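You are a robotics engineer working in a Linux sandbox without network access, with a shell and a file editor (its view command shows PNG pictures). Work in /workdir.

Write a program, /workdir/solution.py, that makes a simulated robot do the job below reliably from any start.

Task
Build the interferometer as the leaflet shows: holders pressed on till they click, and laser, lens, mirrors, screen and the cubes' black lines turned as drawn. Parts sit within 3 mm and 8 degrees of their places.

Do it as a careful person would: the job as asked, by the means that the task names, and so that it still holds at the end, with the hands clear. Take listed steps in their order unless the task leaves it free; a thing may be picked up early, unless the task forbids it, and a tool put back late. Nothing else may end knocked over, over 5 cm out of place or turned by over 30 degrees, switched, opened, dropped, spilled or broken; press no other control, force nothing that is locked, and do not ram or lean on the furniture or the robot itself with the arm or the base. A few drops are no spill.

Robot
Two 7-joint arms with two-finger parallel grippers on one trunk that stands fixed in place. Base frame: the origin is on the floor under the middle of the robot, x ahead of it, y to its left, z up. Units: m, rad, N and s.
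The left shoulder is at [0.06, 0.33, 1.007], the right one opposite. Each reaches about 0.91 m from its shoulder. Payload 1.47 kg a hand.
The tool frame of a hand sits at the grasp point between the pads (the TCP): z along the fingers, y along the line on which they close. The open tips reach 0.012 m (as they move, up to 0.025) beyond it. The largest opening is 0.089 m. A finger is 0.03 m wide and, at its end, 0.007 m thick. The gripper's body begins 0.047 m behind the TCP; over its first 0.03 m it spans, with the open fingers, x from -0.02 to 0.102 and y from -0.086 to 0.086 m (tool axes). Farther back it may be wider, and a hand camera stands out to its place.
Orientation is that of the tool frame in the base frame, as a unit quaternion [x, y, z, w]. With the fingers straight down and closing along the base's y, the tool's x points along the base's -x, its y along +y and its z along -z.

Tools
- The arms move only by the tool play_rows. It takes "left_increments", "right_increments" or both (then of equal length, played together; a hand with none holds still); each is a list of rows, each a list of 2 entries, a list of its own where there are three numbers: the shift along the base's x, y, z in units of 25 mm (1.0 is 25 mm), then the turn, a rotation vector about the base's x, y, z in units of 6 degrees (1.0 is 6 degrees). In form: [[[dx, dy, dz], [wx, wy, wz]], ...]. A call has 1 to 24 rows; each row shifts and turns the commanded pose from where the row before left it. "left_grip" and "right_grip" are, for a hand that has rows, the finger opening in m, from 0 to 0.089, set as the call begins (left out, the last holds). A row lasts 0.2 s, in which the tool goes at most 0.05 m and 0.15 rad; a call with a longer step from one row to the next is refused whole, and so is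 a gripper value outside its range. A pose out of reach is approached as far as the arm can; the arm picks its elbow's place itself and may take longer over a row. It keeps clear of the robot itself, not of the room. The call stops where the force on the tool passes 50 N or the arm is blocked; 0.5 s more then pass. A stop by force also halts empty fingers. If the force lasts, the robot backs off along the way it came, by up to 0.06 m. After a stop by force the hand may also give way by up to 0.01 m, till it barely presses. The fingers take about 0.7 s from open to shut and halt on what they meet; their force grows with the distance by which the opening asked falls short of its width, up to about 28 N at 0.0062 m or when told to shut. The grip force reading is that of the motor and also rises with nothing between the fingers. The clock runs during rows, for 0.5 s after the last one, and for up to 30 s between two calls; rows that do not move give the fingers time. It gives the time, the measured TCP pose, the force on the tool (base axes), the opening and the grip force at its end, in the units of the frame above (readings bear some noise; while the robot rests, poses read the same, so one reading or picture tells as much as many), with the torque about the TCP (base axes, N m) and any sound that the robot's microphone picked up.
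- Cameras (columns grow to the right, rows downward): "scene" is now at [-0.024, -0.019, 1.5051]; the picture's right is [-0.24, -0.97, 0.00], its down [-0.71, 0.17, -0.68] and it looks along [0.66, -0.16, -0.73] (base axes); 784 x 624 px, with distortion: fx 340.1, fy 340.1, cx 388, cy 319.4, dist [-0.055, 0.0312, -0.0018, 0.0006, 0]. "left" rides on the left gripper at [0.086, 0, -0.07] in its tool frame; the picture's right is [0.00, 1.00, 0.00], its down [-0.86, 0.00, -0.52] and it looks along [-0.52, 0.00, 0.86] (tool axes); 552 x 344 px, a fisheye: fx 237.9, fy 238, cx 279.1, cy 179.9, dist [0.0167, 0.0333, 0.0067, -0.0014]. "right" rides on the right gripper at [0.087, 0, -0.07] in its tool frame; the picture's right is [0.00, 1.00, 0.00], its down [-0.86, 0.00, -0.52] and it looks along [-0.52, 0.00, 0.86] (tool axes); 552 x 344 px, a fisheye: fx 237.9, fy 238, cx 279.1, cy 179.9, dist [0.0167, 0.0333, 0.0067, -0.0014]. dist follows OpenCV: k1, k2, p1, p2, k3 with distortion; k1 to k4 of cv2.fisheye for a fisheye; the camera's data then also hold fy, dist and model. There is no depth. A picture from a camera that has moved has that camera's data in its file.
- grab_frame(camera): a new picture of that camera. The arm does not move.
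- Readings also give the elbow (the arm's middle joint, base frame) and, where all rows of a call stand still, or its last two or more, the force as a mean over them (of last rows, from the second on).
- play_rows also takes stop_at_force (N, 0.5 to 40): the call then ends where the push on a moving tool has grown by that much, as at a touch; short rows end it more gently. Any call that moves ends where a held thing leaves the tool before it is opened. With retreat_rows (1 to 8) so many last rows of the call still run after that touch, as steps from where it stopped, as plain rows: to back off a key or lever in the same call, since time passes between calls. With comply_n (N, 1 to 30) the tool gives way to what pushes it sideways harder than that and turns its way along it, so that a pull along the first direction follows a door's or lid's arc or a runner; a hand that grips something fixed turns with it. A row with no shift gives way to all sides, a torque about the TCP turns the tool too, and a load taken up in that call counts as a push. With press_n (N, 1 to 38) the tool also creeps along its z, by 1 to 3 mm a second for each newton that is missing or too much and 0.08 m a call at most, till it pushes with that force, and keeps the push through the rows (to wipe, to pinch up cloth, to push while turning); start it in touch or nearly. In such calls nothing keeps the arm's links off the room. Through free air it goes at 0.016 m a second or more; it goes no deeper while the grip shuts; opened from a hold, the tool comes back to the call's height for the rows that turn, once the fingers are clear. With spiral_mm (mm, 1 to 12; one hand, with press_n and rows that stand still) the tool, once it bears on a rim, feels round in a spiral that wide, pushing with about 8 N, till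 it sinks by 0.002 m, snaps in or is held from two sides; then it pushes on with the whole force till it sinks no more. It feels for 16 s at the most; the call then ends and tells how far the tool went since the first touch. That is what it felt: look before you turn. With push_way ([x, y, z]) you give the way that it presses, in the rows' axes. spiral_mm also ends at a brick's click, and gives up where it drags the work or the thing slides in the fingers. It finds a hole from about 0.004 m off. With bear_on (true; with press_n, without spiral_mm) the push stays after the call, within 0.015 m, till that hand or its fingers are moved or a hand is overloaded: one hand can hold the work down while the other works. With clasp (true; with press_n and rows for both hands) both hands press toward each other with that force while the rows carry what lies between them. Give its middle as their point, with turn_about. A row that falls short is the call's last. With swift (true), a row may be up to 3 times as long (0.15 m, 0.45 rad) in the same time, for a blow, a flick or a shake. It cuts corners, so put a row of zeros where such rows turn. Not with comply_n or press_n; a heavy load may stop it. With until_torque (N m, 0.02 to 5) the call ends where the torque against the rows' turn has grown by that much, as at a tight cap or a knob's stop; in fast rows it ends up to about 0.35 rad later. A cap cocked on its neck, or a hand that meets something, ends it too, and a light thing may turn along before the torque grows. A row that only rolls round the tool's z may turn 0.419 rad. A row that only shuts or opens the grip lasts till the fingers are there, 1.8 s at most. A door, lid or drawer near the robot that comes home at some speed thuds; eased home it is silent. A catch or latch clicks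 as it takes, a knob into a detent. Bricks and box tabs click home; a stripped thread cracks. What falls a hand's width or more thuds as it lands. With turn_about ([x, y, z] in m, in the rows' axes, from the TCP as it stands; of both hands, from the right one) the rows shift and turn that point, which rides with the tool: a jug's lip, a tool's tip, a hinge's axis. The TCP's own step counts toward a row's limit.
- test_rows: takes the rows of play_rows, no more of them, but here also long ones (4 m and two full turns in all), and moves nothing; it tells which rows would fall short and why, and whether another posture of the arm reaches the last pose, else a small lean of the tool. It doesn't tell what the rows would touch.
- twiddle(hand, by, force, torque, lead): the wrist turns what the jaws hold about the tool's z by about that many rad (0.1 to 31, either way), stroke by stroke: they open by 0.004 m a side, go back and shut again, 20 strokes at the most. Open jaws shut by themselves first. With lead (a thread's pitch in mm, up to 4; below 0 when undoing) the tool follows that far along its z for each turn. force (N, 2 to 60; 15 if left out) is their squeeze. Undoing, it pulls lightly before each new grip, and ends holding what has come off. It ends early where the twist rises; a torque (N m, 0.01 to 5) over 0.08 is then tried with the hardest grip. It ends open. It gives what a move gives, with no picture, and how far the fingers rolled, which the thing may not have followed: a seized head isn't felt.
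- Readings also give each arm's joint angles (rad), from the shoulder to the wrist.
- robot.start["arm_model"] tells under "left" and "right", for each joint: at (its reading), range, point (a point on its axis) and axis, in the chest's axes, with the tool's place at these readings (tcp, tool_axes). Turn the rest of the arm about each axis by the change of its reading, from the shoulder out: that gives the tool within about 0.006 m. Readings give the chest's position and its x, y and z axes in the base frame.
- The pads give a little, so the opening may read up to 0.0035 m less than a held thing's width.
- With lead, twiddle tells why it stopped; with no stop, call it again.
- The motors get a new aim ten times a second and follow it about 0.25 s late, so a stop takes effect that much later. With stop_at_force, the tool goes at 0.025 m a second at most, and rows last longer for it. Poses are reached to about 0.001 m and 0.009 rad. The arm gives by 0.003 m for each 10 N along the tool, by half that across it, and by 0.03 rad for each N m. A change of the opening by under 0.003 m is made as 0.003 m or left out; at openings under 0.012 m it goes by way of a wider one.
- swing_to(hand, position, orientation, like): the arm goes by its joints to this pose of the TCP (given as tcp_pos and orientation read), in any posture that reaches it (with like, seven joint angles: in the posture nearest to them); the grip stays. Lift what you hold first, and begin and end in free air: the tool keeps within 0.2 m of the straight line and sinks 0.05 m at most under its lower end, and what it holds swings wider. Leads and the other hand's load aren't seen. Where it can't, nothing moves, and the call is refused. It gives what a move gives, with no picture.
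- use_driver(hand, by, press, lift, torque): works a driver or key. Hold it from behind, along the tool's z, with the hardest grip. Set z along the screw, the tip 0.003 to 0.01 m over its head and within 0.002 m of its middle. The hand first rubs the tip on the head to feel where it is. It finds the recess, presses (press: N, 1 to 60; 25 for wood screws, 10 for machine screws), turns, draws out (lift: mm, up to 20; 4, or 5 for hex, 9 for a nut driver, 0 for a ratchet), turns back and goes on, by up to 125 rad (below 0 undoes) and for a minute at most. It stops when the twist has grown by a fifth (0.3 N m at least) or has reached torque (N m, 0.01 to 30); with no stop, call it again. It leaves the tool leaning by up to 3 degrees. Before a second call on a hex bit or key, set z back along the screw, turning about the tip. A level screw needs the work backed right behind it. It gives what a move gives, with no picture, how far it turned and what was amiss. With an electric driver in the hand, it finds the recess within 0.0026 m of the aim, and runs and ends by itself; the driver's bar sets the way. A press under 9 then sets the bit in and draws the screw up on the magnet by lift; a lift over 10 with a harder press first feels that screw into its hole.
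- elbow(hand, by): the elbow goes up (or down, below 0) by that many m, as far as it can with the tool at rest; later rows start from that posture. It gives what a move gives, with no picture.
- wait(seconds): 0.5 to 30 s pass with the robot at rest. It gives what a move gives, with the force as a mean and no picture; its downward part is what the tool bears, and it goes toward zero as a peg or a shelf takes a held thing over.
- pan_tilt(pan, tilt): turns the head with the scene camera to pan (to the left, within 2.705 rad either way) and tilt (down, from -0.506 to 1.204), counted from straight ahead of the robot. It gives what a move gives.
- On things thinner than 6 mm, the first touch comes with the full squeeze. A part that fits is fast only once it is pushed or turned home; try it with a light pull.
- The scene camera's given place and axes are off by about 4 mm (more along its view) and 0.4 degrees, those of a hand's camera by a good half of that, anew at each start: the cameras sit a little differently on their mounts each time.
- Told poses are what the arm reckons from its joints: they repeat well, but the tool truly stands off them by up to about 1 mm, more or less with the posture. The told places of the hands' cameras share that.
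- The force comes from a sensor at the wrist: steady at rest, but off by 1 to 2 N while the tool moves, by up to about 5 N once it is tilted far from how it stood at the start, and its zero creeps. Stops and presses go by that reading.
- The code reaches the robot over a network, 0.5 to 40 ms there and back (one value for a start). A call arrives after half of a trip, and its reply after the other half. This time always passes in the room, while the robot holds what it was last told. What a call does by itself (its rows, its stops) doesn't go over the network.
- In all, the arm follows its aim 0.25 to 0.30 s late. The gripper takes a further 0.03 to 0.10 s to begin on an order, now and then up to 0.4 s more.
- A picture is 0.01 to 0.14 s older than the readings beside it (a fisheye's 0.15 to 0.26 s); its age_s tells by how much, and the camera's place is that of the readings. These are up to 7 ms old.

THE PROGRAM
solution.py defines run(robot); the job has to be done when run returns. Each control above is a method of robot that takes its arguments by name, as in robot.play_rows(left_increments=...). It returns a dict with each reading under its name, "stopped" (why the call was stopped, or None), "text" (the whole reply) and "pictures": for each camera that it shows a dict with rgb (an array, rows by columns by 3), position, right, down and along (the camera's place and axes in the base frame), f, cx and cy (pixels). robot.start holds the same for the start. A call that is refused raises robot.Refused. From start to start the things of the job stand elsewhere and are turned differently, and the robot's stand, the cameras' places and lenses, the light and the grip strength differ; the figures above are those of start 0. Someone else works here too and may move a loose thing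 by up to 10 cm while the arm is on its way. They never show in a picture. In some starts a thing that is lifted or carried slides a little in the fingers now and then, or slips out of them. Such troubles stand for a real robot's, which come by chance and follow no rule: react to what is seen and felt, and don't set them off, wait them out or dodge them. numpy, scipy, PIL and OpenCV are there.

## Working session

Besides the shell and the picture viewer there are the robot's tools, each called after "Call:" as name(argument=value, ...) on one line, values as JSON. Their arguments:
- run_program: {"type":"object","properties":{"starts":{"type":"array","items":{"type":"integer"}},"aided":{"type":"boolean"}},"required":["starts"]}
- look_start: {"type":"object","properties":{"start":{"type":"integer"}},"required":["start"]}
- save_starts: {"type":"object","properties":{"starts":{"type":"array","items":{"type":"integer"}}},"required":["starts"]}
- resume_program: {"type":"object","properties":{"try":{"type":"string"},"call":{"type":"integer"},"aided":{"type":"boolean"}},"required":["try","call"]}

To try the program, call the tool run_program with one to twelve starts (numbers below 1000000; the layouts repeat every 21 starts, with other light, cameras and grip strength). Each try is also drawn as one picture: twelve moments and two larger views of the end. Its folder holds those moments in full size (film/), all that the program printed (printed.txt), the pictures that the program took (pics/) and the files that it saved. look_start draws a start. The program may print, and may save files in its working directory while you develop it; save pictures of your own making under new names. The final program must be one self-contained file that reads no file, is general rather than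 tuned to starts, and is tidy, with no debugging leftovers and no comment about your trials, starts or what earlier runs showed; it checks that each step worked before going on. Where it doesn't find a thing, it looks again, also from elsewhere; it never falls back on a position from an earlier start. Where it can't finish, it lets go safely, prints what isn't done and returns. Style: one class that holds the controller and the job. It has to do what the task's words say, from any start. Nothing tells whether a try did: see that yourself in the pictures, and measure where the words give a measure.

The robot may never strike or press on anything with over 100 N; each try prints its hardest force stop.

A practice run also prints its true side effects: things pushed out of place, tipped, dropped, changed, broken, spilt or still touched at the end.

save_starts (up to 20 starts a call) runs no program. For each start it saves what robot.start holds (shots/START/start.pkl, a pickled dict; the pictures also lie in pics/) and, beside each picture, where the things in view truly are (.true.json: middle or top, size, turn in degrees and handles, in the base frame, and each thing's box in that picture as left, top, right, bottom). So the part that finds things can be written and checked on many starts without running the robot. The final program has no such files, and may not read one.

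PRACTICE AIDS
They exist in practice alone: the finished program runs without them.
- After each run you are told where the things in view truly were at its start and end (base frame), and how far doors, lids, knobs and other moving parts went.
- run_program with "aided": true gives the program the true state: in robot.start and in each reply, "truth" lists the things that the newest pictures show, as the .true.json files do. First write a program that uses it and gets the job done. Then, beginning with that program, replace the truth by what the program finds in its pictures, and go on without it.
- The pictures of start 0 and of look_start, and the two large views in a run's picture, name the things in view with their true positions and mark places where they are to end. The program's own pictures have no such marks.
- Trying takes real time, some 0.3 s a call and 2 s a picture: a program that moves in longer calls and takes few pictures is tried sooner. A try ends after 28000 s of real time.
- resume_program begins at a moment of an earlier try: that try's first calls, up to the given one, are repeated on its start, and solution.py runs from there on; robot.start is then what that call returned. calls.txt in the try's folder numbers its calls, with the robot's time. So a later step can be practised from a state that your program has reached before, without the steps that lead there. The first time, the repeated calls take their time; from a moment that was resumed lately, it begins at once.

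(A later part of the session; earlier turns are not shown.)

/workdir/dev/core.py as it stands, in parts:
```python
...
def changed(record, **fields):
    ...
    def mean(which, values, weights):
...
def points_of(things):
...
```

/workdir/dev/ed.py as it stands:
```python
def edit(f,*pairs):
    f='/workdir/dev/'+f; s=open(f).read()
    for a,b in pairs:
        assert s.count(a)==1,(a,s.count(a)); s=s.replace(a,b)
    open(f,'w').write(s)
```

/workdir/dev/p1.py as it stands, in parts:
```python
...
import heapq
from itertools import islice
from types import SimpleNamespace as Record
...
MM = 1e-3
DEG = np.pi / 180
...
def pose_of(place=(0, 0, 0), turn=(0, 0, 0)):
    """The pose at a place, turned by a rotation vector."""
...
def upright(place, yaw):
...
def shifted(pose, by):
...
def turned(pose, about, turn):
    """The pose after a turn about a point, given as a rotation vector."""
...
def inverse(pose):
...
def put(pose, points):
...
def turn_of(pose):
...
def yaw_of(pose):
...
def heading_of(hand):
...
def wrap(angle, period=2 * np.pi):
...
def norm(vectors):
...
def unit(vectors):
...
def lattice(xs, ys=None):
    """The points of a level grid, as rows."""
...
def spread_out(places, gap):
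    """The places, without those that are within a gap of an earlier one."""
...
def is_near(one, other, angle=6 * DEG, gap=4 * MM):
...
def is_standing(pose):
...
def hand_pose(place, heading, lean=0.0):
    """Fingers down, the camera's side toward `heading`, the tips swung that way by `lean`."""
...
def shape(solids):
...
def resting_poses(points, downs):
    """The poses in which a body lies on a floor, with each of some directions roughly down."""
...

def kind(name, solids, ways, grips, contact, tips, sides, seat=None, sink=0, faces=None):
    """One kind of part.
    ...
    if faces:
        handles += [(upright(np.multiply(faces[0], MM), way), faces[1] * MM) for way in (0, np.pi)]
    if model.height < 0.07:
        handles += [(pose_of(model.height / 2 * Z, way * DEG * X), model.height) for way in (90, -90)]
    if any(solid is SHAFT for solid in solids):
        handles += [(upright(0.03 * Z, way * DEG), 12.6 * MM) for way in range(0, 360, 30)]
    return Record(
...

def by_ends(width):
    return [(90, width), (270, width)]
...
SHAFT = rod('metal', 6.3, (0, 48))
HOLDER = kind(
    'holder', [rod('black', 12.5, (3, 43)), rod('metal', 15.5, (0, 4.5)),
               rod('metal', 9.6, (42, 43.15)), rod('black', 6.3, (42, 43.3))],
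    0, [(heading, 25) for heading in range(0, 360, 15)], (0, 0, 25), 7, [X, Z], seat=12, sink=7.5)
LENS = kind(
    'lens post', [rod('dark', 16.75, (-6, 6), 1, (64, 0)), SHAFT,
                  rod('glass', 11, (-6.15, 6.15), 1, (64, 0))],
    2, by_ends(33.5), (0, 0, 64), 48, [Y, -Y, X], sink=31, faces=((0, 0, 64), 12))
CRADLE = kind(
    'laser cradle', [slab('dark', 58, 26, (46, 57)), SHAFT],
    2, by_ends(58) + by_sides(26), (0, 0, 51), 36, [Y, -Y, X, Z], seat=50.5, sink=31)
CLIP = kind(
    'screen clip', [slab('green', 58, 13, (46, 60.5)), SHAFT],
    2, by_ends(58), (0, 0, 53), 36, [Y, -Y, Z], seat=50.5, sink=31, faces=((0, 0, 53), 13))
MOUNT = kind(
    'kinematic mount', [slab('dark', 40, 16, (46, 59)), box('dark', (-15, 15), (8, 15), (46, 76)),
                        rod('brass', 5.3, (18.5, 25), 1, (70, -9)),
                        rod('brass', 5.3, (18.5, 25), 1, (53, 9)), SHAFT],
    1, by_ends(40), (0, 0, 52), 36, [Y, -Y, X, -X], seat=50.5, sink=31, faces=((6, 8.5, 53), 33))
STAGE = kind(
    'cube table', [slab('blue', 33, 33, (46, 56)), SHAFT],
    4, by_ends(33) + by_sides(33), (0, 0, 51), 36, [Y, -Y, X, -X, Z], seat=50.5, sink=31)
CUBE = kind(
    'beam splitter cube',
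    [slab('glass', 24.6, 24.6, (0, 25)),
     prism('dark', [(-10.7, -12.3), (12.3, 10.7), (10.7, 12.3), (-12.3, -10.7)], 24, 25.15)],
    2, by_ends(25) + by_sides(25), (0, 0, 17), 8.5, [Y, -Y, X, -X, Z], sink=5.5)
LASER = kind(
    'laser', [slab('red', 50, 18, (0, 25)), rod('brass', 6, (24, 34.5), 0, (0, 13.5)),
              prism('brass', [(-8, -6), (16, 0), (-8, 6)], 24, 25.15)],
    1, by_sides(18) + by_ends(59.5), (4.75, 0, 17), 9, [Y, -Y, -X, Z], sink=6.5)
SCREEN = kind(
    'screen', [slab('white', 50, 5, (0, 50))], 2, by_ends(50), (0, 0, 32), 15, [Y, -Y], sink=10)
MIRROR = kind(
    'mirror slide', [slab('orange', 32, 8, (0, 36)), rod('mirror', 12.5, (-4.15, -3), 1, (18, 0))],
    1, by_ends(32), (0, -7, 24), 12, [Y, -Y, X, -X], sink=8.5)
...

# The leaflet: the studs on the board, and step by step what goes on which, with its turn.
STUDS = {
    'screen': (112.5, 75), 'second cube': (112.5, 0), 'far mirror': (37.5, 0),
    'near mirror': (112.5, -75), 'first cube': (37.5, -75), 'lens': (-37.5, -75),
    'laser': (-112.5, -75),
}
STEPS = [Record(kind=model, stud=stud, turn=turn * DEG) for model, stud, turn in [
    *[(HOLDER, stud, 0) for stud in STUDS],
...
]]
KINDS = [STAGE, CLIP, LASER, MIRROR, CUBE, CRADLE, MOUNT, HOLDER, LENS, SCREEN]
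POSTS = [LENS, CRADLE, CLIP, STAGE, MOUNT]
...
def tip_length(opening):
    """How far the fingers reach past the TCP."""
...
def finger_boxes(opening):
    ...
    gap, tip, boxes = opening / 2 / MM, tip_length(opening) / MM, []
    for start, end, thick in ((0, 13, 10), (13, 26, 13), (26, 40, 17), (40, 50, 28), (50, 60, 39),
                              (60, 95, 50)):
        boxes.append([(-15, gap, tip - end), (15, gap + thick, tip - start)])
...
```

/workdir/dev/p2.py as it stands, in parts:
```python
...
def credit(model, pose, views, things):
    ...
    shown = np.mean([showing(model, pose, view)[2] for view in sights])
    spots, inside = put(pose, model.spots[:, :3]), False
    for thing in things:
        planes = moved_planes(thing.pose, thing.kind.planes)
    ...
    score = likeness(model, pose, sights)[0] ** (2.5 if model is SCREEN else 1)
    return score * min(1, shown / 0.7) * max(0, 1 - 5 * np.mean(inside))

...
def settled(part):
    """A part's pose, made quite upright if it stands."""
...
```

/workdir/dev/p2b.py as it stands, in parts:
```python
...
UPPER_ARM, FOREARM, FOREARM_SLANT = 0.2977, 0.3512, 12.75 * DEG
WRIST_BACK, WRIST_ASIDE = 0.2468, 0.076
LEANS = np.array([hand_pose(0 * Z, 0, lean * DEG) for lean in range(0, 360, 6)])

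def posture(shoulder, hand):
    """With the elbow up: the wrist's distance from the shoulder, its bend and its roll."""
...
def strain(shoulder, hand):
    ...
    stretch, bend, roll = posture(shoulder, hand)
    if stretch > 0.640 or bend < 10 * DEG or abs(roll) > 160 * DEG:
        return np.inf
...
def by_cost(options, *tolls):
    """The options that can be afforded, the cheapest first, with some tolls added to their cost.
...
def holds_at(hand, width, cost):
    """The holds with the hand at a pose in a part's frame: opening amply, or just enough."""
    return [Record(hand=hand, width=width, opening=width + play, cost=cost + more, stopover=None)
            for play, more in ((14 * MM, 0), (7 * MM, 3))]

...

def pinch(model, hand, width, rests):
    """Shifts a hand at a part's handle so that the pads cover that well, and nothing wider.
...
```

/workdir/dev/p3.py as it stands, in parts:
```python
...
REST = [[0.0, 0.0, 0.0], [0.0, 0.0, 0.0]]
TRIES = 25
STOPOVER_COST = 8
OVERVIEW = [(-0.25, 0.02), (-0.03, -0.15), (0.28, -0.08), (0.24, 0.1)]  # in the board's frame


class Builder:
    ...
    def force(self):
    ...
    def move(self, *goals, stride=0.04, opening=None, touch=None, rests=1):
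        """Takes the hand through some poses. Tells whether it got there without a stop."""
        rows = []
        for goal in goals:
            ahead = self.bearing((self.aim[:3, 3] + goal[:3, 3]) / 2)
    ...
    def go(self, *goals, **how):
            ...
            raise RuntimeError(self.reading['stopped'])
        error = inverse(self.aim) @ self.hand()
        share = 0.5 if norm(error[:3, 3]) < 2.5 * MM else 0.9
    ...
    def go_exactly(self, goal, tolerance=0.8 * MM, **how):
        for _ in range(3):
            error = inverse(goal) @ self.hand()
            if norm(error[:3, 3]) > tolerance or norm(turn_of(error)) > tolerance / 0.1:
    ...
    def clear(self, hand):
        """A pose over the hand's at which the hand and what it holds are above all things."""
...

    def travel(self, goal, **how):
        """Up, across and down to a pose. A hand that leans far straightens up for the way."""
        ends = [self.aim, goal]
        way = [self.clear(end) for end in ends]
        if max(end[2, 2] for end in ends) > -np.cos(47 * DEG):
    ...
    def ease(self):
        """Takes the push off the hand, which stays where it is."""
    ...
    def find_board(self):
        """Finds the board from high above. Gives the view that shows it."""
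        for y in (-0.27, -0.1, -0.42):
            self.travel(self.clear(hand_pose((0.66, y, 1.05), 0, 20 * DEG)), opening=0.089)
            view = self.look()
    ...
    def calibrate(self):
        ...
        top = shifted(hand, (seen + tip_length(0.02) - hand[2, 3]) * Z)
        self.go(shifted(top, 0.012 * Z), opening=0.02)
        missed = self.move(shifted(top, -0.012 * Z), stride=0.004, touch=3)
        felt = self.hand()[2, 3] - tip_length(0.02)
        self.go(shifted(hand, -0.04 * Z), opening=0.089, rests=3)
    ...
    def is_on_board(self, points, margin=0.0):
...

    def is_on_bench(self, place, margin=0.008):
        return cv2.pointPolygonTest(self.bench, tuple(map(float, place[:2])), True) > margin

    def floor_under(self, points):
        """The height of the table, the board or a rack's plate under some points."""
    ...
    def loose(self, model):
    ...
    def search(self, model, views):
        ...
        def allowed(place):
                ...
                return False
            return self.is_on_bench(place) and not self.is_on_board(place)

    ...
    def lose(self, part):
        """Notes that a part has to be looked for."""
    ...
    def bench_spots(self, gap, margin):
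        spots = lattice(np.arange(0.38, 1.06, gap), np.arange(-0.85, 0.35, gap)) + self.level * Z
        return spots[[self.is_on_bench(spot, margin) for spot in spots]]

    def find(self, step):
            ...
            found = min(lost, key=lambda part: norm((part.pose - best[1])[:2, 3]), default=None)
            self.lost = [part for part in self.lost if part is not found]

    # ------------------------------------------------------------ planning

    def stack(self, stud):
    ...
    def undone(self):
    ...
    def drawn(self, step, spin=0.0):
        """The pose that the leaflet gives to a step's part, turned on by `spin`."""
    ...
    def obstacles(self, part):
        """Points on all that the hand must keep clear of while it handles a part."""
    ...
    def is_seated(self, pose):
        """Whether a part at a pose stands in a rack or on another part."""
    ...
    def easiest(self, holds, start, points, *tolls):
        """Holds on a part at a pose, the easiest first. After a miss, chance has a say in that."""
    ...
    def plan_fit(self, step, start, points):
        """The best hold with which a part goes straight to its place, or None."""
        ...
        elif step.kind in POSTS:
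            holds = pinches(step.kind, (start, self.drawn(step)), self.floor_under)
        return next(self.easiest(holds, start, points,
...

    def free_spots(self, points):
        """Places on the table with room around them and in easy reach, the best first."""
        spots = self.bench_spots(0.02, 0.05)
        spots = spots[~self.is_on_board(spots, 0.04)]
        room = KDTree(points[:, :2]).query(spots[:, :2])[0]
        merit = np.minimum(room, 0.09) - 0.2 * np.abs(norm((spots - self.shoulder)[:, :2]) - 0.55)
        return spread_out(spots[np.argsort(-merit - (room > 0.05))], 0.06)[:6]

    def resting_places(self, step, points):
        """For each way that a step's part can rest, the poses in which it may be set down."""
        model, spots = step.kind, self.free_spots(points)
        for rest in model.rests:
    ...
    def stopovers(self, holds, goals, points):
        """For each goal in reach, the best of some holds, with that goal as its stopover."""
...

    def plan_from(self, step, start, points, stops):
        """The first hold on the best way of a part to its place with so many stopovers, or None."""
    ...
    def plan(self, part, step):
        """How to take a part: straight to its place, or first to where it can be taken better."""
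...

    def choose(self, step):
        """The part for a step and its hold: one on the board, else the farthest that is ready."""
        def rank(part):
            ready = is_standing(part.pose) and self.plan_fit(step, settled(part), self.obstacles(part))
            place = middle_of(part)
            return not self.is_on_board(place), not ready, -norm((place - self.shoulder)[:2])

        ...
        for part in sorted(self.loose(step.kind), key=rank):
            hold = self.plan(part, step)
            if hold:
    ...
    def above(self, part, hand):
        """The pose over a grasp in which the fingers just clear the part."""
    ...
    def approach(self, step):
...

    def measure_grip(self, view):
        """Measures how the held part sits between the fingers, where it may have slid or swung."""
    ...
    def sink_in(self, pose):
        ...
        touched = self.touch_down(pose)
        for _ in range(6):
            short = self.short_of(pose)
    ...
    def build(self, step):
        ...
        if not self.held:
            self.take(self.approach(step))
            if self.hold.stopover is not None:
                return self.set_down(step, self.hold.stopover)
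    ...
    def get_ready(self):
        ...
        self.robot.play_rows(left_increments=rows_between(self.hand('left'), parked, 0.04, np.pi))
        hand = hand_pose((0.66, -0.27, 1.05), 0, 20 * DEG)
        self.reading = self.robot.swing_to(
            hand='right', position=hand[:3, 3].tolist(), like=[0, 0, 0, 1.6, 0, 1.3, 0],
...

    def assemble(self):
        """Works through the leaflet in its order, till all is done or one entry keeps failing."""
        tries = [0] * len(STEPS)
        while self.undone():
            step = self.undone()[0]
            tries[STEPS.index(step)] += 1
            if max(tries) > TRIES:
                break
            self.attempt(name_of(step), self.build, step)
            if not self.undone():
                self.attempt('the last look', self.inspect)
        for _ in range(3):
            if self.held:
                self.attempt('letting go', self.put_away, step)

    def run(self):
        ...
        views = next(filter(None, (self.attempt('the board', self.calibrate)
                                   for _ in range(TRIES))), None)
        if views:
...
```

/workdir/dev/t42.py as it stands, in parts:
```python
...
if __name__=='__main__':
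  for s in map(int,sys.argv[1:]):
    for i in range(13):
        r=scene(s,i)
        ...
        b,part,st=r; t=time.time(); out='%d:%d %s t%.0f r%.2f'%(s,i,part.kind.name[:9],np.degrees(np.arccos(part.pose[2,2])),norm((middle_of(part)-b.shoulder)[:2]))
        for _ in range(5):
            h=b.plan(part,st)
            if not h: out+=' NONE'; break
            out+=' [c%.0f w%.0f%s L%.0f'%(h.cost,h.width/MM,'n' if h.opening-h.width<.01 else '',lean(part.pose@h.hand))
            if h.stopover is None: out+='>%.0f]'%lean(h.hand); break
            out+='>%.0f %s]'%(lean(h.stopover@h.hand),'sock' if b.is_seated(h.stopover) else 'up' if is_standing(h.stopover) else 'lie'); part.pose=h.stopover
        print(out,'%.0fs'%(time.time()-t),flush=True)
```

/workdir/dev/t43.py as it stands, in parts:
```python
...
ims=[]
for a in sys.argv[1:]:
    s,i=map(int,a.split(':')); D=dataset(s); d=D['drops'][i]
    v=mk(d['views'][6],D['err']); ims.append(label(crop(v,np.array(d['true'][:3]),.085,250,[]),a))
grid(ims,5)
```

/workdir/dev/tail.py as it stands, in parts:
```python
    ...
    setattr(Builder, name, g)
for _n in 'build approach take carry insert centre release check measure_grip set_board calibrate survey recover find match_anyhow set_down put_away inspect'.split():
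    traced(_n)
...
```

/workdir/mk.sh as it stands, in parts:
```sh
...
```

```bash
cd /workdir && cat > /tmp/e6.py <<'EOF'
import sys,re; sys.path.insert(0,'/workdir/dev')
from ed import edit
def between(f,a,b,new):
    f='/workdir/dev/'+f; s=open(f).read(); i=s.index(a); j=s.index(b,i) if b else len(s); open(f,'w').write(s[:i]+new+s[j:])
open('/workdir/dev/ed.py','a').write('''def between(f,a,b,new):
    f='/workdir/dev/'+f; s=open(f).read(); assert s.count(a)==1,a; i=s.index(a); j=s.index(b,i) if b else len(s); open(f,'w').write(s[:i]+new+s[j:])
''')
between('p2b.py','def pinch(',None,'''def pad_places(model, hand, width, rests):
    """Shifts a hand at a part's handle so that the pads cover that, and nothing wider.

    rests tells for each pose of the part how far below the handle the fingers may reach. Gives
    poses of the hand in the part's frame, each with how far within the pads the handle then is:
    the best of all, the best with the fingers kept high, and that with them kept to either side.
    """
    x, past = PAD_SPOTS
    margins, low = np.minimum(15 * MM - np.abs(x), past) - 0.01 * np.abs(x), False
    for pose, depth in rests:
        aside, across, along = -(pose @ hand)[2, :3]
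        reach = x * aside + past * along + 15 * MM * abs(aside)
        margins[reach + (width / 2 + 7 * MM) * abs(across) > min(depth, 17 * MM)] = 0
        low |= reach > 5 * MM
    points = put(inverse(hand), model.edges[::2, :3])
    wider = points[np.abs(points[:, 1]) > width / 2 + MM, :, None]
    margins[((np.abs(wider[:, 0] - x) < 17.5 * MM) & (wider[:, 2] < past + 2.5 * MM)).any(0)] = 0
    best = {np.argmax(margins * choice) for choice in (1, ~low, x > 9 * MM, x < -9 * MM)}
    return [(hand @ pose_of((x[i], 0, past[i] - tip_length(width))), margins[i])
            for i in best if margins[i] > 0]


def pinches(model, poses, floor_under):
    """The holds with which the hand comes from above at each of some poses of a part."""
    holds, ups = [], np.array(poses)[:, 2]
    for handle, width in model.handles:
        places = (poses @ handle)[:, :3, 3]
        rests = list(zip(poses, places[:, 2] - floor_under(places) - 0.3 * MM))
        for hand in handle @ LEANS:
            _, across, along, _ = (ups @ hand).T
            if along.max() < -0.4 and np.abs(across).max() < 0.72:
                cost = 6 * sum(1 + along + np.abs(across)) + 30 * norm(handle[:3, 3] - model.middle)
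                for pose, margin in pad_places(model, hand, width, rests):
                    holds += holds_at(pose, width, cost + 6 * MM / margin)
    return holds


def within_reach(shoulder, hand):
    """The pose, drawn toward the shoulder if it is too far out."""
    inward = unit((shoulder - hand[:3, 3] + WRIST_BACK * hand[:3, 2]) * [1, 1, 0])
    return shifted(hand, 1.1 * max(0, posture(shoulder, hand)[0] - FULL_STRETCH) * inward)


def path_between(start, goal, shoulder, stride, sweep=0.13):
    """Poses in short steps from one to another, turning about z the way that the wrist allows."""
    ahead = np.arctan2(*((start + goal)[:3, 3] / 2 - shoulder)[1::-1])
    spin = wrap(heading_of(goal) - ahead) - wrap(heading_of(start) - ahead)
    tilt, shift = turn_of(upright(0 * Z, -spin) @ goal @ inverse(start)), (goal - start)[:3, 3]
    count = int(np.ceil(max(norm(shift) / stride, (np.hypot(spin, norm(tilt))
                                                   + abs(tilt[2])) / sweep, 1e-6)))
    return [upright(start[:3, 3] + share * shift, share * spin) @ pose_of(turn=share * tilt)
            @ shifted(start, -start[:3, 3]) for share in np.arange(1, count + 1) / count]


def row_between(start, goal):
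    return [((goal - start)[:3, 3] / 0.025).round(6).tolist(),
            (turn_of(goal @ inverse(start)) / (6 * DEG)).round(6).tolist()]
''')
edit('p2b.py',("stretch > 0.640","stretch > FULL_STRETCH"),
("WRIST_BACK, WRIST_ASIDE = 0.2468, 0.076\n","WRIST_BACK, WRIST_ASIDE, FULL_STRETCH = 0.2468, 0.076, 0.64\nPAD_SPOTS = lattice(np.arange(-14, 15) * MM, np.r_[1:6, 6:17:2] * MM).T[:2]\n"))
edit('p1.py',("    if model.height < 0.07:\n        handles +=","    handles +="),
("[(upright(0.03 * Z, way * DEG), 12.6 * MM) for way in range(0, 360, 30)]","[(upright(z * Z, way * DEG), 12.6 * MM)\n                    for z in (0.01, 0.028) for way in range(0, 360, 15)]"),
("""((0, 13, 10), (13, 26, 13), (26, 40, 17), (40, 50, 28), (50, 60, 39),
                              (60, 95, 50))""","""((0, 6, 8), (6, 13, 10), (13, 26, 13), (26, 40, 17), (40, 50, 28),
                              (50, 60, 39), (60, 95, 50))"""),
("from itertools","from functools import cache\nfrom itertools"))
edit('p2b.py',("""    return [Record(hand=hand, width=width, opening=width + play, cost=cost + more, stopover=None)
            for play, more in ((14 * MM, 0), (7 * MM, 3))]""","""    return [Record(hand=hand, width=width, opening=width + play, cost=cost + more, stopover=None)
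            for play, more in ((14 * MM, 0), (7 * MM, 3)) if width + play < 0.089]"""))
between('p3.py',"        rows = []\n        for goal in goals:","        error = inverse(self.aim)",'''        poses = [self.aim]
        for goal in goals:
            for pose in path_between(poses[-1], goal, self.shoulder, stride):
                poses += path_between(poses[-1], within_reach(self.shoulder, pose), self.shoulder,
                                      0.048, 0.145)
            poses.append(poses[-1])
        poses = poses[:-1] + poses[-1:] * rests
        options = {'right_grip': float(opening)} if opening and not self.held else {}
        if touch:
            options['stop_at_force'] = touch
        for first in range(0, len(poses) - 1, 24):
            batch = poses[first:first + 25]
            self.reading = self.robot.play_rows(
                right_increments=list(map(row_between, batch, batch[1:])), **options)
            self.aim = batch[-1]
            if self.reading['stopped'] or not (is_near(self.aim, self.hand(), gap=0.015)
                                               or norm(self.force()) > 8):
                self.aim = self.hand()
                return False
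        return True

    def go(self, *goals, **how):
        """A move through free air, which has to arrive."""
        if not self.move(*goals, **how):
            raise RuntimeError(self.reading['stopped'] or 'the arm fell short')
''')
edit('p3.py',('''        ends = [self.aim, goal]
''','''        if not self.held and np.abs(self.reading['right_joint angles'])[[2, 4]].max() > 80 * DEG:
            self.unwind()
        ends = [self.aim, goal]
'''),
('''    def travel(self''','''    def swing_home(self):
        """Swings the arm to a pose high over the table, with its elbow up."""
        self.reading = self.robot.swing_to(
            hand='right', position=HOME[:3, 3].tolist(), like=[0, 0, 0, 1.6, 0, 1.3, 0],
            orientation=Rotation.from_matrix(HOME[:3, :3]).as_quat().tolist())
        self.aim = self.hand()

    def unwind(self):
        """Gets the arm out of a twisted posture, well above the table."""
        self.move(shifted(self.aim, (HOME - self.aim)[2, 3] * Z), stride=0.025)
        if self.hand()[2, 3] > HOME[2, 3] - 0.05:
            self.swing_home()

    def travel(self'''),
("STOPOVER_COST = 8\n","STOPOVER_COST = 8\nHOME = hand_pose((0.66, -0.27, 1.05), 0, 20 * DEG)\n"),
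("""        for y in (-0.27, -0.1, -0.42):
            self.travel(self.clear(hand_pose((0.66, y, 1.05), 0, 20 * DEG)), opening=0.089)""","""        for aside in (0, 0.17, -0.15):
            self.travel(shifted(HOME, aside * Y), opening=0.089)"""))
between('p3.py',"        hand = hand_pose((0.66, -0.27, 1.05), 0, 20 * DEG)\n","\n    def assemble","        self.swing_home()\n")
between('p3.py',"    def free_spots(","    def resting_places(",'''    def free_spots(self, points):
        """Places with room around them, off the table's edge and in easy reach, the best first."""
        spots = self.bench_spots(0.02, 0.04)
        spots = spots[~self.is_on_board(spots, 0.04)]
        room = KDTree(points[:, :2]).query(spots[:, :2])[0]
        merit = (np.minimum(room, 0.09) + (room > 0.05)
                 + 0.5 * np.minimum([self.bench_margin(spot) for spot in spots], 0.12)
                 - 0.3 * np.abs(norm((spots - self.shoulder)[:, :2]) - 0.52))
        return spread_out(spots[np.argsort(-merit)], 0.08)[:4]

''')
between('p3.py',"    def plan_from(","    def choose(",'''    def plan(self, step, start, points, most=3):
        """The first hold on a part's best way to its place, with so many stopovers at most."""
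        @cache
        def moves(rest):
            holds = pinches(step.kind, (start, goals[rest][0]), self.floor_under)
            holds = list(islice(one_of_each_turn(self.easiest(holds, start, points)), 16))
            return self.stopovers(holds, goals[rest], points)

        def onward(hold):
            rest = self.plan(step, hold.stopover, points, stops - 1)
            return max(0, rest.cost - stops * STOPOVER_COST - 2) if rest else np.inf

        best = self.plan_fit(step, start, points)
        for stops in range(1, most + 1):
            if not best or best.cost > (stops + 1.5) * STOPOVER_COST:
                goals = list(self.resting_places(step, points))
                rests = range(len(goals) if stops > 1 or step.kind in POSTS else 1)
                longer = by_cost(sum(map(moves, rests), []), lambda _: stops * STOPOVER_COST, onward)
                best = next(by_cost(list(filter(None, [best, next(longer, None)]))), None)
        return best

''')
edit('p3.py',("hold = self.plan(part, step)","hold = self.plan(step, settled(part), self.obstacles(part))"),
('''    def is_on_bench(self, place, margin=0.008):
        return cv2.pointPolygonTest(self.bench, tuple(map(float, place[:2])), True) > margin
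''','''    def bench_margin(self, place):
        """How far a place is within the table's edge."""
        return cv2.pointPolygonTest(self.bench, tuple(map(float, place[:2])), True)
'''),
("return self.is_on_bench(place) and","return self.bench_margin(place) > 0.008 and"),
("[self.is_on_bench(spot, margin) for","[self.bench_margin(spot) > margin for"))
edit('p2b.py',("def within_reach(",'''def one_of_each_turn(holds):
    """The holds, without those whose hand is turned as that of an earlier one."""
    turns = []
    for hold in holds:
        if not any(np.allclose(turn, hold.hand[:3, :3]) for turn in turns):
            turns.append(hold.hand[:3, :3])
            yield hold


def within_reach('''))
edit('p2.py',("    spots, inside = put(pose, model.spots[:, :3]), False\n","""    spots = model.spots[model.spots[:, 2] >= model.sink * is_standing(pose), :3]
    spots, inside = put(pose, spots), False
"""),("min(1, shown / 0.7)","min(1, shown / 0.6)"))
edit('t42.py',("h=b.plan(part,st)","h=b.plan(st,settled(part),b.obstacles(part))"),
("        print(out,'%.0fs'%(time.time()-t),flush=True)","        n=out.count('['); t=time.time()-t\n        print(out+' %.0fs'%t if 'NONE' in out or n>3 or t>30 else '%d:%d=%d'%(s,i,n),end='\\n' if 'NONE' in out or n>3 or t>30 else ' ',flush=True)"))
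EOF
python3 /tmp/e6.py && sh mk.sh && export OMP_NUM_THREADS=1 OPENBLAS_NUM_THREADS=1; cd dev; (timeout 570 python3 t42.py 1 2 3 10 > /tmp/o1 2>&1 &) ; timeout 570 python3 t42.py 6 7 8 > /tmp/o2 2>&1; sleep 5; cat /tmp/o1; echo; cat /tmp/o2
```

```text
1:0 lens post t89 r0.69 NONE 3s
1:1=1 
6:0=2 6:1 laser cra t82 r0.83 NONE 1s
6:2=3 6:3=1 6:4=2 6:5=2 6:6=2 6:9=2 6:10=3 6:11=3 6:12=2 7:0=1 7:1=2 7:2=2 7:3 cube tabl t77 r0.90 NONE 1s
7:5=2 7:8=1 7:9 screen t88 r0.76 NONE 0s
7:10=3 7:11=2 8:0 lens post t82 r0.70 NONE 0s
8:1 laser cra t82 r0.93 NONE 1s
8:2=2 8:3=2 8:4=1 8:5=2 8:6=2 8:9=3 8:10=3 8:11 mirror sl t87 r0.78 [c29 w36 L42>42 lie] [c24 w36 L30>60 lie] [c16 w32 L60>30 up] [c1 w32 L2>2] 5s
8:12=3 
```

```bash
cd /workdir && cat > /tmp/e7.py <<'EOF'
import sys,re; sys.path.insert(0,'/workdir/dev')
from ed import *
between('p3.py',"    def plan(self","    def choose(",'''    def plan(self, step, start, points, most=3):
        """The first hold on a part's best way to its place, with so many stopovers at most."""
        @cache
        def moves(rest):
            holds = self.easiest(pinches(step.kind, (start, goals[rest][0]), self.floor_under),
                                 start, points)
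            holds = list(islice(one_of_each_turn(holds, 'hand'), 16))
            return self.stopovers(holds, goals[rest], points)

        def whole_way(hold):
            onward = self.plan(step, hold.stopover, points, stops - 1)
            return onward and changed(hold, cost=hold.cost + STOPOVER_COST + onward.cost)

        best = self.plan_fit(step, start, points)
        for stops in range(1, most + 1):
            if not best or best.cost > (stops + 0.2) * 1.5 * STOPOVER_COST:
                goals = list(self.resting_places(step, points))
                rests = range(len(goals) if stops > 1 or step.kind in POSTS else 1)
                firsts = one_of_each_turn(by_cost(sum(map(moves, rests), [])), 'stopover')
                ways = islice(filter(None, map(whole_way, firsts)), 12 // stops ** 2)
                best = next(by_cost(list(filter(None, [best, *ways]))), None)
        return best

''')
between('p2b.py',"def one_of_each_turn(","def within_reach(",'''def one_of_each_turn(holds, field):
    """The holds, without those in which a pose is turned as in an earlier one."""
    turns = []
    for hold in holds:
        turn = getattr(hold, field)[:3, :3]
        if not any(np.allclose(turn, other) for other in turns):
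            turns.append(turn)
            yield hold


''')
edit('p2b.py',("""    for handle, width in model.handles:
""","""    for handle, width in model.handles:
        if is_standing(poses[-1]) and handle[2, 3] < model.sink:
            continue
"""))
EOF
python3 /tmp/e7.py && sh mk.sh && export OMP_NUM_THREADS=1 OPENBLAS_NUM_THREADS=1; cd dev; (timeout 570 python3 t42.py 1 2 > /tmp/o1 2>&1 &) ; timeout 570 python3 t42.py 3 10 > /tmp/o2 2>&1; sleep 15; cat /tmp/o1; echo; cat /tmp/o2
```

```text
1:0 lens post t89 r0.69 NONE 4s
1:1=1 1:2 screen cl t82 r0.69 [c21 w58 L16>6 lie] [c14 w1:9=3 1:10=3 1:11=2 1:12=3 2:0 lens post t79 r0.75 NONE 0s
2:1 laser cra t76 r0.81 NONE1:102:2=3 2:3 cube tabl t75 r0.68 NONE 4s
2:4=3 2:5 beam spli t92 r0.54 NONE 1s
2:6=3 2:7=3 2:8=3 2:9=3 
3:0=2 3:1 laser cra t116 r1.00 NONE 1s
3:2=2 3:3=2 3:4=2 3:5 kinematic t90 r0.96 NONE 1s
3:6=2 3:9=3 3:10=3 3:11=1 3:12=3 10:0 lens post t93 r0.75 NONE 1s
10:1=2 10:2=3 10:3 cube tabl t80 r0.87 NONE 1s
10:4=1 10:5=1 10:6=2 10:7=3 10:8 beam spli t179 r0.54 [c45 w25 L12>12 lie] [c30 w25 L66>24 lie] [c16 w25 L30>60 up] [c1 w25 L5>5] 13s
10:9=2 10:10=3 10:11=1 10:12=3 
```

```bash
cd /workdir && cat > /tmp/e8.py <<'EOF'
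import sys,re; sys.path.insert(0,'/workdir/dev')
from ed import *
edit('p2b.py',("def one_of_each_turn(",'''def touches(part):
    """The holds, of no width, in which the tips of the shut fingers rest on top of a part."""
    spots = put(part.pose, part.kind.spots[part.kind.spots[:, 3:6] @ part.pose[2, :3] > 0.55, :3])
    spots = spots[spots[:, 2] > spots[:, 2].max() - 3 * MM]
    middle, holds = put(part.pose, part.kind.middle), []
    for spot in spread_out(spots[np.argsort(norm(spots - middle))], 0.015):
        for heading, lean, _ in lattice(range(0, 360, 15), range(-18, 67, 6)) * DEG:
            hand = hand_pose(spot, heading, lean) @ pose_of((15 * MM * np.sign(lean), 0, -tip_length(0)))
            holds.append(Record(hand=inverse(part.pose) @ hand, width=0, opening=MM,
                                cost=3 * abs(lean) + 50 * norm(spot - middle)))
    return holds


def one_of_each_turn('''))
edit('p3.py',("    def choose(",'''    def plan_drag(self, part, points):
        """The best hold by which to drag a part to where it is easier to take, or None."""
        def is_free(shift):
            moved = own + shift
            return (around.query(moved)[0].min() > gap and self.bench_margin(moved.mean(0)) > margin
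                    and (moved[:, 2] - self.floor_under(moved)).min() > sunk)

        def trouble(hold):
            goal = hold.stopover
            holds = self.easiest(pinches(part.kind, (goal, goal), self.floor_under), goal, points)
            return (next(holds, Record(cost=25)).cost + 30 * norm((goal - part.pose)[:3, 3])
                    + 100 * max(0, norm((goal[:3, 3] - self.shoulder)[:2]) - 0.68))

        own, around = points_of([part]), KDTree(points)
        gap = min(around.query(own)[0].min() - MM, 4 * MM)
        sunk = min((own[:, 2] - self.floor_under(own)).min(), 0) - 2 * MM
        margin = min(self.bench_margin(own.mean(0)), 0.05)
        goals = []
        for angle in np.arange(0, 360, 22.5) * DEG + yaw_of(self.board):
            shifts = np.arange(1, 29)[:, None] * put(upright(0 * Z, angle), 2.5 * MM * X)
            goals += [shifted(part.pose, shift) for shift in list(takewhile(is_free, shifts))[7::10]]
        holds = list(islice(one_of_each_turn(self.easiest(touches(part), part.pose, points), 'hand'), 30))
        return next(by_cost(self.stopovers(holds, goals, points), trouble), None)

    def choose('''),
("""            hold = self.plan(step, settled(part), self.obstacles(part))
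""","""            hold = self.plan(step, settled(part), self.obstacles(part))
            if (not hold or self.misses % 5 == 3) and not self.is_seated(part.pose):
                hold = self.plan_drag(part, self.obstacles(part)) or hold
"""),
('''        """The part for a step and its hold: one on the board, else the farthest that is ready."""
''','''        """The part for a step and its hold: one on the board, else the farthest that is ready.

        A part that cannot be taken where it lies, or that keeps eluding the fingers, is dragged.
        """
'''),
("    def measure_grip(",'''    def drag(self, part):
        """Draws a part along the table under the fingertips."""
        hand, shift = part.pose @ self.hold.hand, (self.hold.stopover - part.pose)[:3, 3] * [1, 1, 0]
        self.go_exactly(self.above(part, hand), 2 * MM)
        self.lose(part)
        if self.move(shifted(hand, -6 * MM * Z), stride=0.003, touch=3):
            raise RuntimeError('it was not felt')
        self.bear_down(4 * MM)
        self.move(shifted(self.aim, shift), stride=0.005, touch=15)
        self.ease()
        self.go(shifted(self.aim, 0.03 * Z), stride=0.012)
        self.misses += 1

    def measure_grip('''),
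("""            self.take(self.approach(step))
""","""            part = self.approach(step)
            if not self.hold.width:
                return self.drag(part)
            self.take(part)
"""),
("stride=0.004, touch=3)\n        felt","stride=0.002, touch=3)\n        felt"),
("self.go(shifted(top, 0.012 * Z), opening=0.02)","self.go(shifted(top, 0.01 * Z), opening=0.02)"))
between('p3.py',"    def assemble(","        for _ in range(3):\n            if self.held",'''    def assemble(self):
        """Works through the leaflet in its order, till all is done or one entry keeps failing.

        An entry that gives trouble waits for the others in its picture, which makes room.
        """
        tries = [0] * len(STEPS)
        while self.undone() and max(tries) < TRIES and self.misses < MISSES:
            if not self.held:
                step = min(self.undone(), key=lambda s: (s.picture, tries[STEPS.index(s)] // 4))
            tries[STEPS.index(step)] += 1
            self.attempt(name_of(step), self.build, step)
            if not self.undone():
                self.attempt('the last look', self.inspect)
''')
edit('p3.py',("TRIES = 25\n","TRIES = 30  # at most, for one entry of the leaflet\nMISSES = 15  # at most, without a good grip between them\n"),
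("for _ in range(TRIES))), None)","for _ in range(6))), None)"),
("""            self.lost = [part for part in self.lost if part is not found]
""","""            self.lost = [part for part in self.lost if part is not found]
        elif not self.loose(model):
            self.misses += 3
"""))
between('p1.py',"# The leaflet: the studs","STUDS = {","# The leaflet: the studs on the board, and picture by picture what goes on which, with its turn.\n")
between('p1.py',"STEPS = [Record","KINDS = [",'''PICTURES = [
    [(HOLDER, stud, 0) for stud in STUDS],
    [(LENS, 'lens', 90), (CRADLE, 'laser', 0), (CLIP, 'screen', 0)],
    [(STAGE, 'second cube', 0), (STAGE, 'first cube', 0),
     (MOUNT, 'far mirror', 45), (MOUNT, 'near mirror', -135)],
    [(CUBE, 'second cube', 0), (CUBE, 'first cube', 0), (LASER, 'laser', 0), (SCREEN, 'screen', 0)],
    [(MIRROR, 'far mirror', 45), (MIRROR, 'near mirror', -135)],
]
STEPS = [Record(picture=number, stud=stud, kind=model, turn=turn * DEG)
         for number, entries in enumerate(PICTURES) for model, stud, turn in entries]
''')
edit('tail.py',("approach take carry","approach take drag carry"))
edit('t42.py',("            if not h: out","            if not h:\n                h=b.plan_drag(part,b.obstacles(part)); out+=' DRAG'+(str(((h.stopover-part.pose)[:2,3]/MM).round()) if h else '')\n            if not h: out"),
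("range(5)","range(6)"),
("out+' %.0fs'%t if 'NONE' in out or n>3 or t>30","out+' %.0fs'%t if 'DRAG' in out or t>60"),("if 'NONE' in out or n>3 or t>30 else ' '","if 'DRAG' in out or t>60 else ' '"),
("  for s in map(int,sys.argv[1:]):\n    for i in range(13):","  for a in sys.argv[1:]:\n    s,*ii=map(int,a.split(':'))\n    for i in ii or range(13):"))
EOF
python3 /tmp/e8.py && sh mk.sh && export OMP_NUM_THREADS=1 OPENBLAS_NUM_THREADS=1; cd dev; (timeout 570 python3 t42.py 1:0:2:3:6 2:0:1:3:5 > /tmp/o3 2>&1 &) ; timeout 570 python3 t42.py 6:1 7:3:9 8:0:1 10:0:3 3:5 > /tmp/o4 2>&1; while pgrep -f t42.py >/dev/null; do sleep 2; done; cat /tmp/o3; echo; cat /tmp/o4
```

```text
Traceback (most recent call last):
  File "/workdir/dev/t42.py", line 25, in <module>
    h=b.plan_drag(part,b.obstacles(part)); out+=' DRAG'+(str(((h.stopover-part.pose)[:2,3]/MM).round()) if h else '')
  File "/workdir/dev/core.py", line 1502, in plan_drag
    goals += [shifted(part.pose, shift) for shift in list(takewhile(is_free, shifts))[7::10]]
                                                          ^^^^^^^^^
NameError: name 'takewhile' is not defined

Traceback (most recent call last):
  File "/workdir/dev/t42.py", line 25, in <module>
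    h=b.plan_drag(part,b.obstacles(part)); out+=' DRAG'+(str(((h.stopover-part.pose)[:2,3]/MM).round()) if h else '')
  File "/workdir/dev/core.py", line 1502, in plan_drag
    goals += [shifted(part.pose, shift) for shift in list(takewhile(is_free, shifts))[7::10]]
                                                          ^^^^^^^^^
NameError: name 'takewhile' is not defined
```

```bash
cd /workdir && sed -i 's/^from itertools import islice/from itertools import islice, takewhile/' dev/p1.py && sh mk.sh && export OMP_NUM_THREADS=1 OPENBLAS_NUM_THREADS=1; cd dev; timeout 570 python3 t42.py 1:0:2:3:6 2:0:1:3:5 > /tmp/o3 2>&1 & timeout 570 python3 t42.py 6:1 7:3:9 8:0:1 10:0:3 3:5 > /tmp/o4 2>&1; wait; cat /tmp/o3; echo; cat /tmp/o4
```

```text
1:0 lens post t89 r0.69 DRAG[-70.   3.] [c12 w0n L6>6 lie] [c18 w13 L5>6 lie] [c6 w34 L60>30] 15s
1:2=3 1:3 cube tabl t79 r0.79 DRAG[45. -2.] [c32 w0n L42>42 lie] [c25 w33 L41>43 lie] [c4 w33 L41>36] 8s
1:6=2 2:0 lens post t79 r0.75 DRAG[32. 32.] [c36 w0n L24>24 lie] [c16 w34 L19>60] 10s
2:1 laser cra t76 r0.81 DRAG[ 65. -27.] [c41 w0n L42>42 lie] [c34 w57 L43>49 lie] [c11 w58 L46>36] 10s
2:3 cube tabl t75 r0.68 DRAG[-20.   0.] [c8 w0n L6>6 lie] [c21 w13 L12>16 lie] [c4 w33 L35>42] 11s
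2:5 beam spli t92 r0.54 DRAG[ 0. 45.] [c4 w0n L0>0 lie] [c24 w25 L5>6 lie] [c14 w25 L24>66 up] [c0 w25 L0>0] 7s

6:1 laser cra t82 r0.83 DRAG[-52.  47.] [c30 w0n L36>36 lie] [c22 w57 L36>31 lie] [c6 w58 L64>18] 8s
7:3 cube tabl t77 r0.90 DRAG NONE 1s
7:9 screen t88 r0.76 DRAG[-67. -20.] [c15 w0n L18>18 lie] [c37 w50 L10>12 lie] [c22 w50 L60>30 up] [c2 w50 L15>15] 3s
8:0 lens post t82 r0.70 DRAG[-20.  -2.] [c13 w0n L18>18 lie] DRAG[-19.   6.] [c14 w0n L0>0 lie] DRAG[-14. -43.] [c11 w0n L0>0 lie] DRAG[ -6. -19.] [c10 w0n L0>0 lie] DRAG[-2. 20.] [c9 w0n L0>0 lie] DRAG[-22. -67.] [c5 w0n L0>0 lie] 180s
8:1 laser cra t82 r0.93 DRAG NONE 1s
10:0 lens post t93 r0.75 DRAG[-13.  16.] [c44 w0n L30>30 lie] DRAG[ 13. -16.] [c45 w0n L30>30 lie] DRAG[-13.  16.] [c44 w0n L30>30 lie] DRAG[ 13. -16.] [c45 w0n L30>30 lie] DRAG[-13.  16.] [c44 w0n L30>30 lie] DRAG[ 13. -16.] [c45 w0n L30>30 lie] 26s
10:3 cube tabl t80 r0.87 DRAG[-35. -28.] [c28 w0n L42>42 lie] [c4 w33 L38>42] 4s
3:5 kinematic t90 r0.96 DRAG NONE 1s
```

```bash
cd /workdir && cat > /tmp/e9.py <<'EOF'
import sys,re; sys.path.insert(0,'/workdir/dev')
from ed import *
between('p1.py',"def kind(name","def by_ends(",'''def handles_at(model, pose, width, exact):
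    """The handle at a pose whose y is the closing line, and for an exact one, some a little askew.

    An exact handle tells how the part sits between the pads; the others only serve to lift it.
    """
    points = model.edges[::2, :3]
    wider = points[np.abs(put(inverse(pose), points)[:, 1]) > width / 2 + MM]
    handle = Record(pose=pose, width=width, wider=wider, exact=exact)
    return [handle] + [changed(handle, pose=pose @ pose_of(turn=11 * DEG * axis), exact=False)
                       for axis in (X, -X, Z, -Z) if exact]


def kind(name, solids, ways, grips, contact, tips, sides, seat=None, sink=0, faces=None):
    """One kind of part. The first solid is its body, by whose colour it is found.

    ways: how many turns about z look alike (0: round).
    grips: the hand's heading in degrees and the width, for each way to take it upright.
    contact: the point to have between the pads then. tips: the lowest that the fingers may reach.
    sides: what may point down once it has fallen over.
    seat: the height at which it bears the next part. sink: how deep it goes into what bears it.
    faces: the point and the width for a further pinch along y.
    """
    model, body = shape(solids), solids[0].edges[:, 2]
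    middle = np.array([contact[0] * MM, 0, (body.min() + body.max()) / 2])
    grips = [(heading * DEG, width * MM) for heading, width in grips]
    places = [(upright(middle, heading), width, True) for heading, width in grips]
    for way in (0, np.pi):
        places.append((pose_of(model.height / 2 * Z, (way - np.pi / 2) * X), model.height, True))
        if faces:
            places.append((upright(np.multiply(faces[0], MM), way), faces[1] * MM, True))
    if any(solid is SHAFT for solid in solids):
        places += [(upright(z * Z, way * DEG), 12.6 * MM, False)
                   for z in (0.01, 0.028) for way in range(0, 360, 15)]
    return Record(
        name=name, **vars(model), ways=ways, colour=solids[0].spots[0, 7:], grips=grips,
        handles=[handle for place in places for handle in handles_at(model, *place)],
        contact=np.array(contact) * MM, middle=middle, tips=tips * MM, seat=seat and seat * MM,
        sink=sink * MM, rests=resting_poses(model.corners, [-Z, *sides]))


''')
edit('p2b.py',("def pad_places(model, hand, width, rests):","def pad_places(handle, hand, rests):"),
("    x, past = PAD_SPOTS\n","    (x, past), width = PAD_SPOTS, handle.width\n"),
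("""    points = put(inverse(hand), model.edges[::2, :3])
    wider = points[np.abs(points[:, 1]) > width / 2 + MM, :, None]
""","""    wider = put(inverse(hand), handle.wider)[..., None]
"""))
between('p2b.py',"def pinches(","def touches(",'''def pinches(model, poses, floor_under, exact):
    """The holds with which the hand comes from above at each of some poses of a part."""
    holds, ups = [], np.array(poses)[:, 2]
    for handle in (handle for handle in model.handles if handle.exact or not exact):
        places = (poses @ handle.pose)[:, :3, 3]
        rests = list(zip(poses, places[:, 2] - floor_under(places) - 0.3 * MM))
        doubt = 30 * norm(handle.pose[:3, 3] - model.middle) + 2 * (not handle.exact)
        for hand in handle.pose @ LEANS:
            _, across, along, _ = (ups @ hand).T
            if along.max() < -0.4 and np.abs(across).max() < 0.72:
                cost = doubt + 6 * sum(1 + along + np.abs(across))
                for pose, margin in pad_places(handle, hand, rests):
                    holds += holds_at(pose, handle.width, cost + 6 * MM / margin)
    return holds


''')
edit('p3.py',("(start, self.drawn(step)), self.floor_under)","(start, self.drawn(step)), self.floor_under, exact=True)"),
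("""            holds = self.easiest(pinches(step.kind, (start, goals[rest][0]), self.floor_under),
                                 start, points)
            holds = list(islice(one_of_each_turn(holds, 'hand'), 16))
""","""            holds = pinches(step.kind, (start, goals[rest][0]), self.floor_under,
                            exact=rest == 0 or most < 3)
            holds = list(islice(one_of_each_turn(self.easiest(holds, start, points), 'hand'), 16))
"""),
("""            holds = self.easiest(pinches(part.kind, (goal, goal), self.floor_under), goal, points)
""","""            holds = self.easiest(pinches(part.kind, [goal], self.floor_under, exact=False), goal, points)
"""))
EOF
python3 /tmp/e9.py && sh mk.sh && cat > dev/h_slip.py <<'EOF'

print = lambda *a: log('PRINT', *a)
def harness(b):
    rng = np.random.default_rng(int(b.robot.start['pictures']['right']['f'] * 1e4) + SEED)
    todo = [s for s in STEPS if rng.random() < CHANCE.get(s.kind.name, CHANCE['other'])]
    take, build, undone = b.take, b.build, b.undone
    state = dict(step=None); given_up = []; tries = {}
    def my_take(part):
        take(part)
        if any(s is state['step'] for s in todo):
            todo[:] = [s for s in todo if s is not state['step']]
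            up = b.clear(b.aim); a = rng.uniform(0, 2 * np.pi)
            way = unit((b.drawn(state['step']) - up)[:3, 3] * [1, 1, 0])
            b.go(up, turned(up, up[:3, 3], rng.uniform(2, 9) * DEG * np.array([np.cos(a), np.sin(a), 0])), stride=0.03)
            part.pose = b.hand() @ b.grip; b.held = None; b.lose(part)
            b.move(shifted(b.aim, rng.uniform(0, 0.06) * way), opening=min(0.089, b.hold.width + 0.006), stride=0.03, rests=3)
            log('DROP'); raise RuntimeError('dropped')
    def my_build(step):
        state['step'] = step; n = tries[STEPS.index(step)] = tries.get(STEPS.index(step), 0) + 1
        if (n > 11 or b.misses > 6) and not b.held:
            log('DROP GIVEN UP', step.kind.name); b.misses = 0
            given_up.extend(s for s in STEPS[STEPS.index(step):] if s.stud == step.stud); return
        build(step)
    b.take, b.build = my_take, my_build
    b.undone = lambda: [s for s in undone() if not any(s is g for g in given_up)]
    inspect = b.inspect; b.inspect = lambda: None if given_up else inspect()
    b.run()
SEED = 0
CHANCE = {'holder': 0.15, 'other': 0.45}
EOF
sh mk.sh dev dev/h_slip.py; export OMP_NUM_THREADS=1 OPENBLAS_NUM_THREADS=1; cd dev; timeout 570 python3 t42.py 1:0:3 2:0:1:3:5 > /tmp/o3 2>&1 & timeout 570 python3 t42.py 6:1 7:9 10:0:3 8:0 > /tmp/o4 2>&1; wait; cat /tmp/o3; echo; cat /tmp/o4
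```

```text
1:0 lens post t89 r0.69 DRAG[-70.   3.] [c13 w0n L6>6 lie] [c20 w13 L5>6 lie] [c6 w34 L60>30] 28s
1:3 cube tabl t79 r0.79 DRAG[-20.   1.] [c23 w0n L30>30 lie] [c27 w33 L35>36 lie] [c4 w33 L41>36] 20s
2:0 lens post t79 r0.75 DRAG[17. 41.] [c30 w0n L24>24 lie] [c17 w34 L13>66] 26s
2:1 laser cra t76 r0.81 DRAG[ 41. -17.] [c35 w0n L36>36 lie] [c31 w57 L34>41 lie] [c7 w58 L64>18] 14s
2:3=2 2:5=3 
6:1 laser cra t82 r0.83 DRAG[-52.  47.] [c28 w0n L36>36 lie] [c22 w57 L36>31 lie] [c6 w58 L64>18] 16s
7:9=3 10:0 lens post t93 r0.75 DRAG[-13.  16.] [c44 w0n L30>30 lie] DRAG[ 13. -16.] [c45 w0n L30>30 lie] DRAG[-13.  16.] [c44 w0n L30>30 lie] DRAG[ 13. -16.] [c45 w0n L30>30 lie] DRAG[-13.  16.] [c44 w0n L30>30 lie] DRAG[ 13. -16.] [c45 w0n L30>30 lie] 39s
10:3 cube tabl t80 r0.87 DRAG[-35. -28.] [c26 w0n L42>42 lie] [c4 w33 L38>42] 7s
8:0 lens post t82 r0.70 DRAG[-70.  -5.] [c13 w0n L18>18 lie] DRAG[ 15. -13.] [c9 w0n L0>0 lie] DRAG[-15.  13.] [c9 w0n L0>0 lie] DRAG[ 15. -13.] [c9 w0n L0>0 lie] DRAG[-15.  13.] [c9 w0n L0>0 lie] DRAG[ 15. -13.] [c9 w0n L0>0 lie] 238s
```

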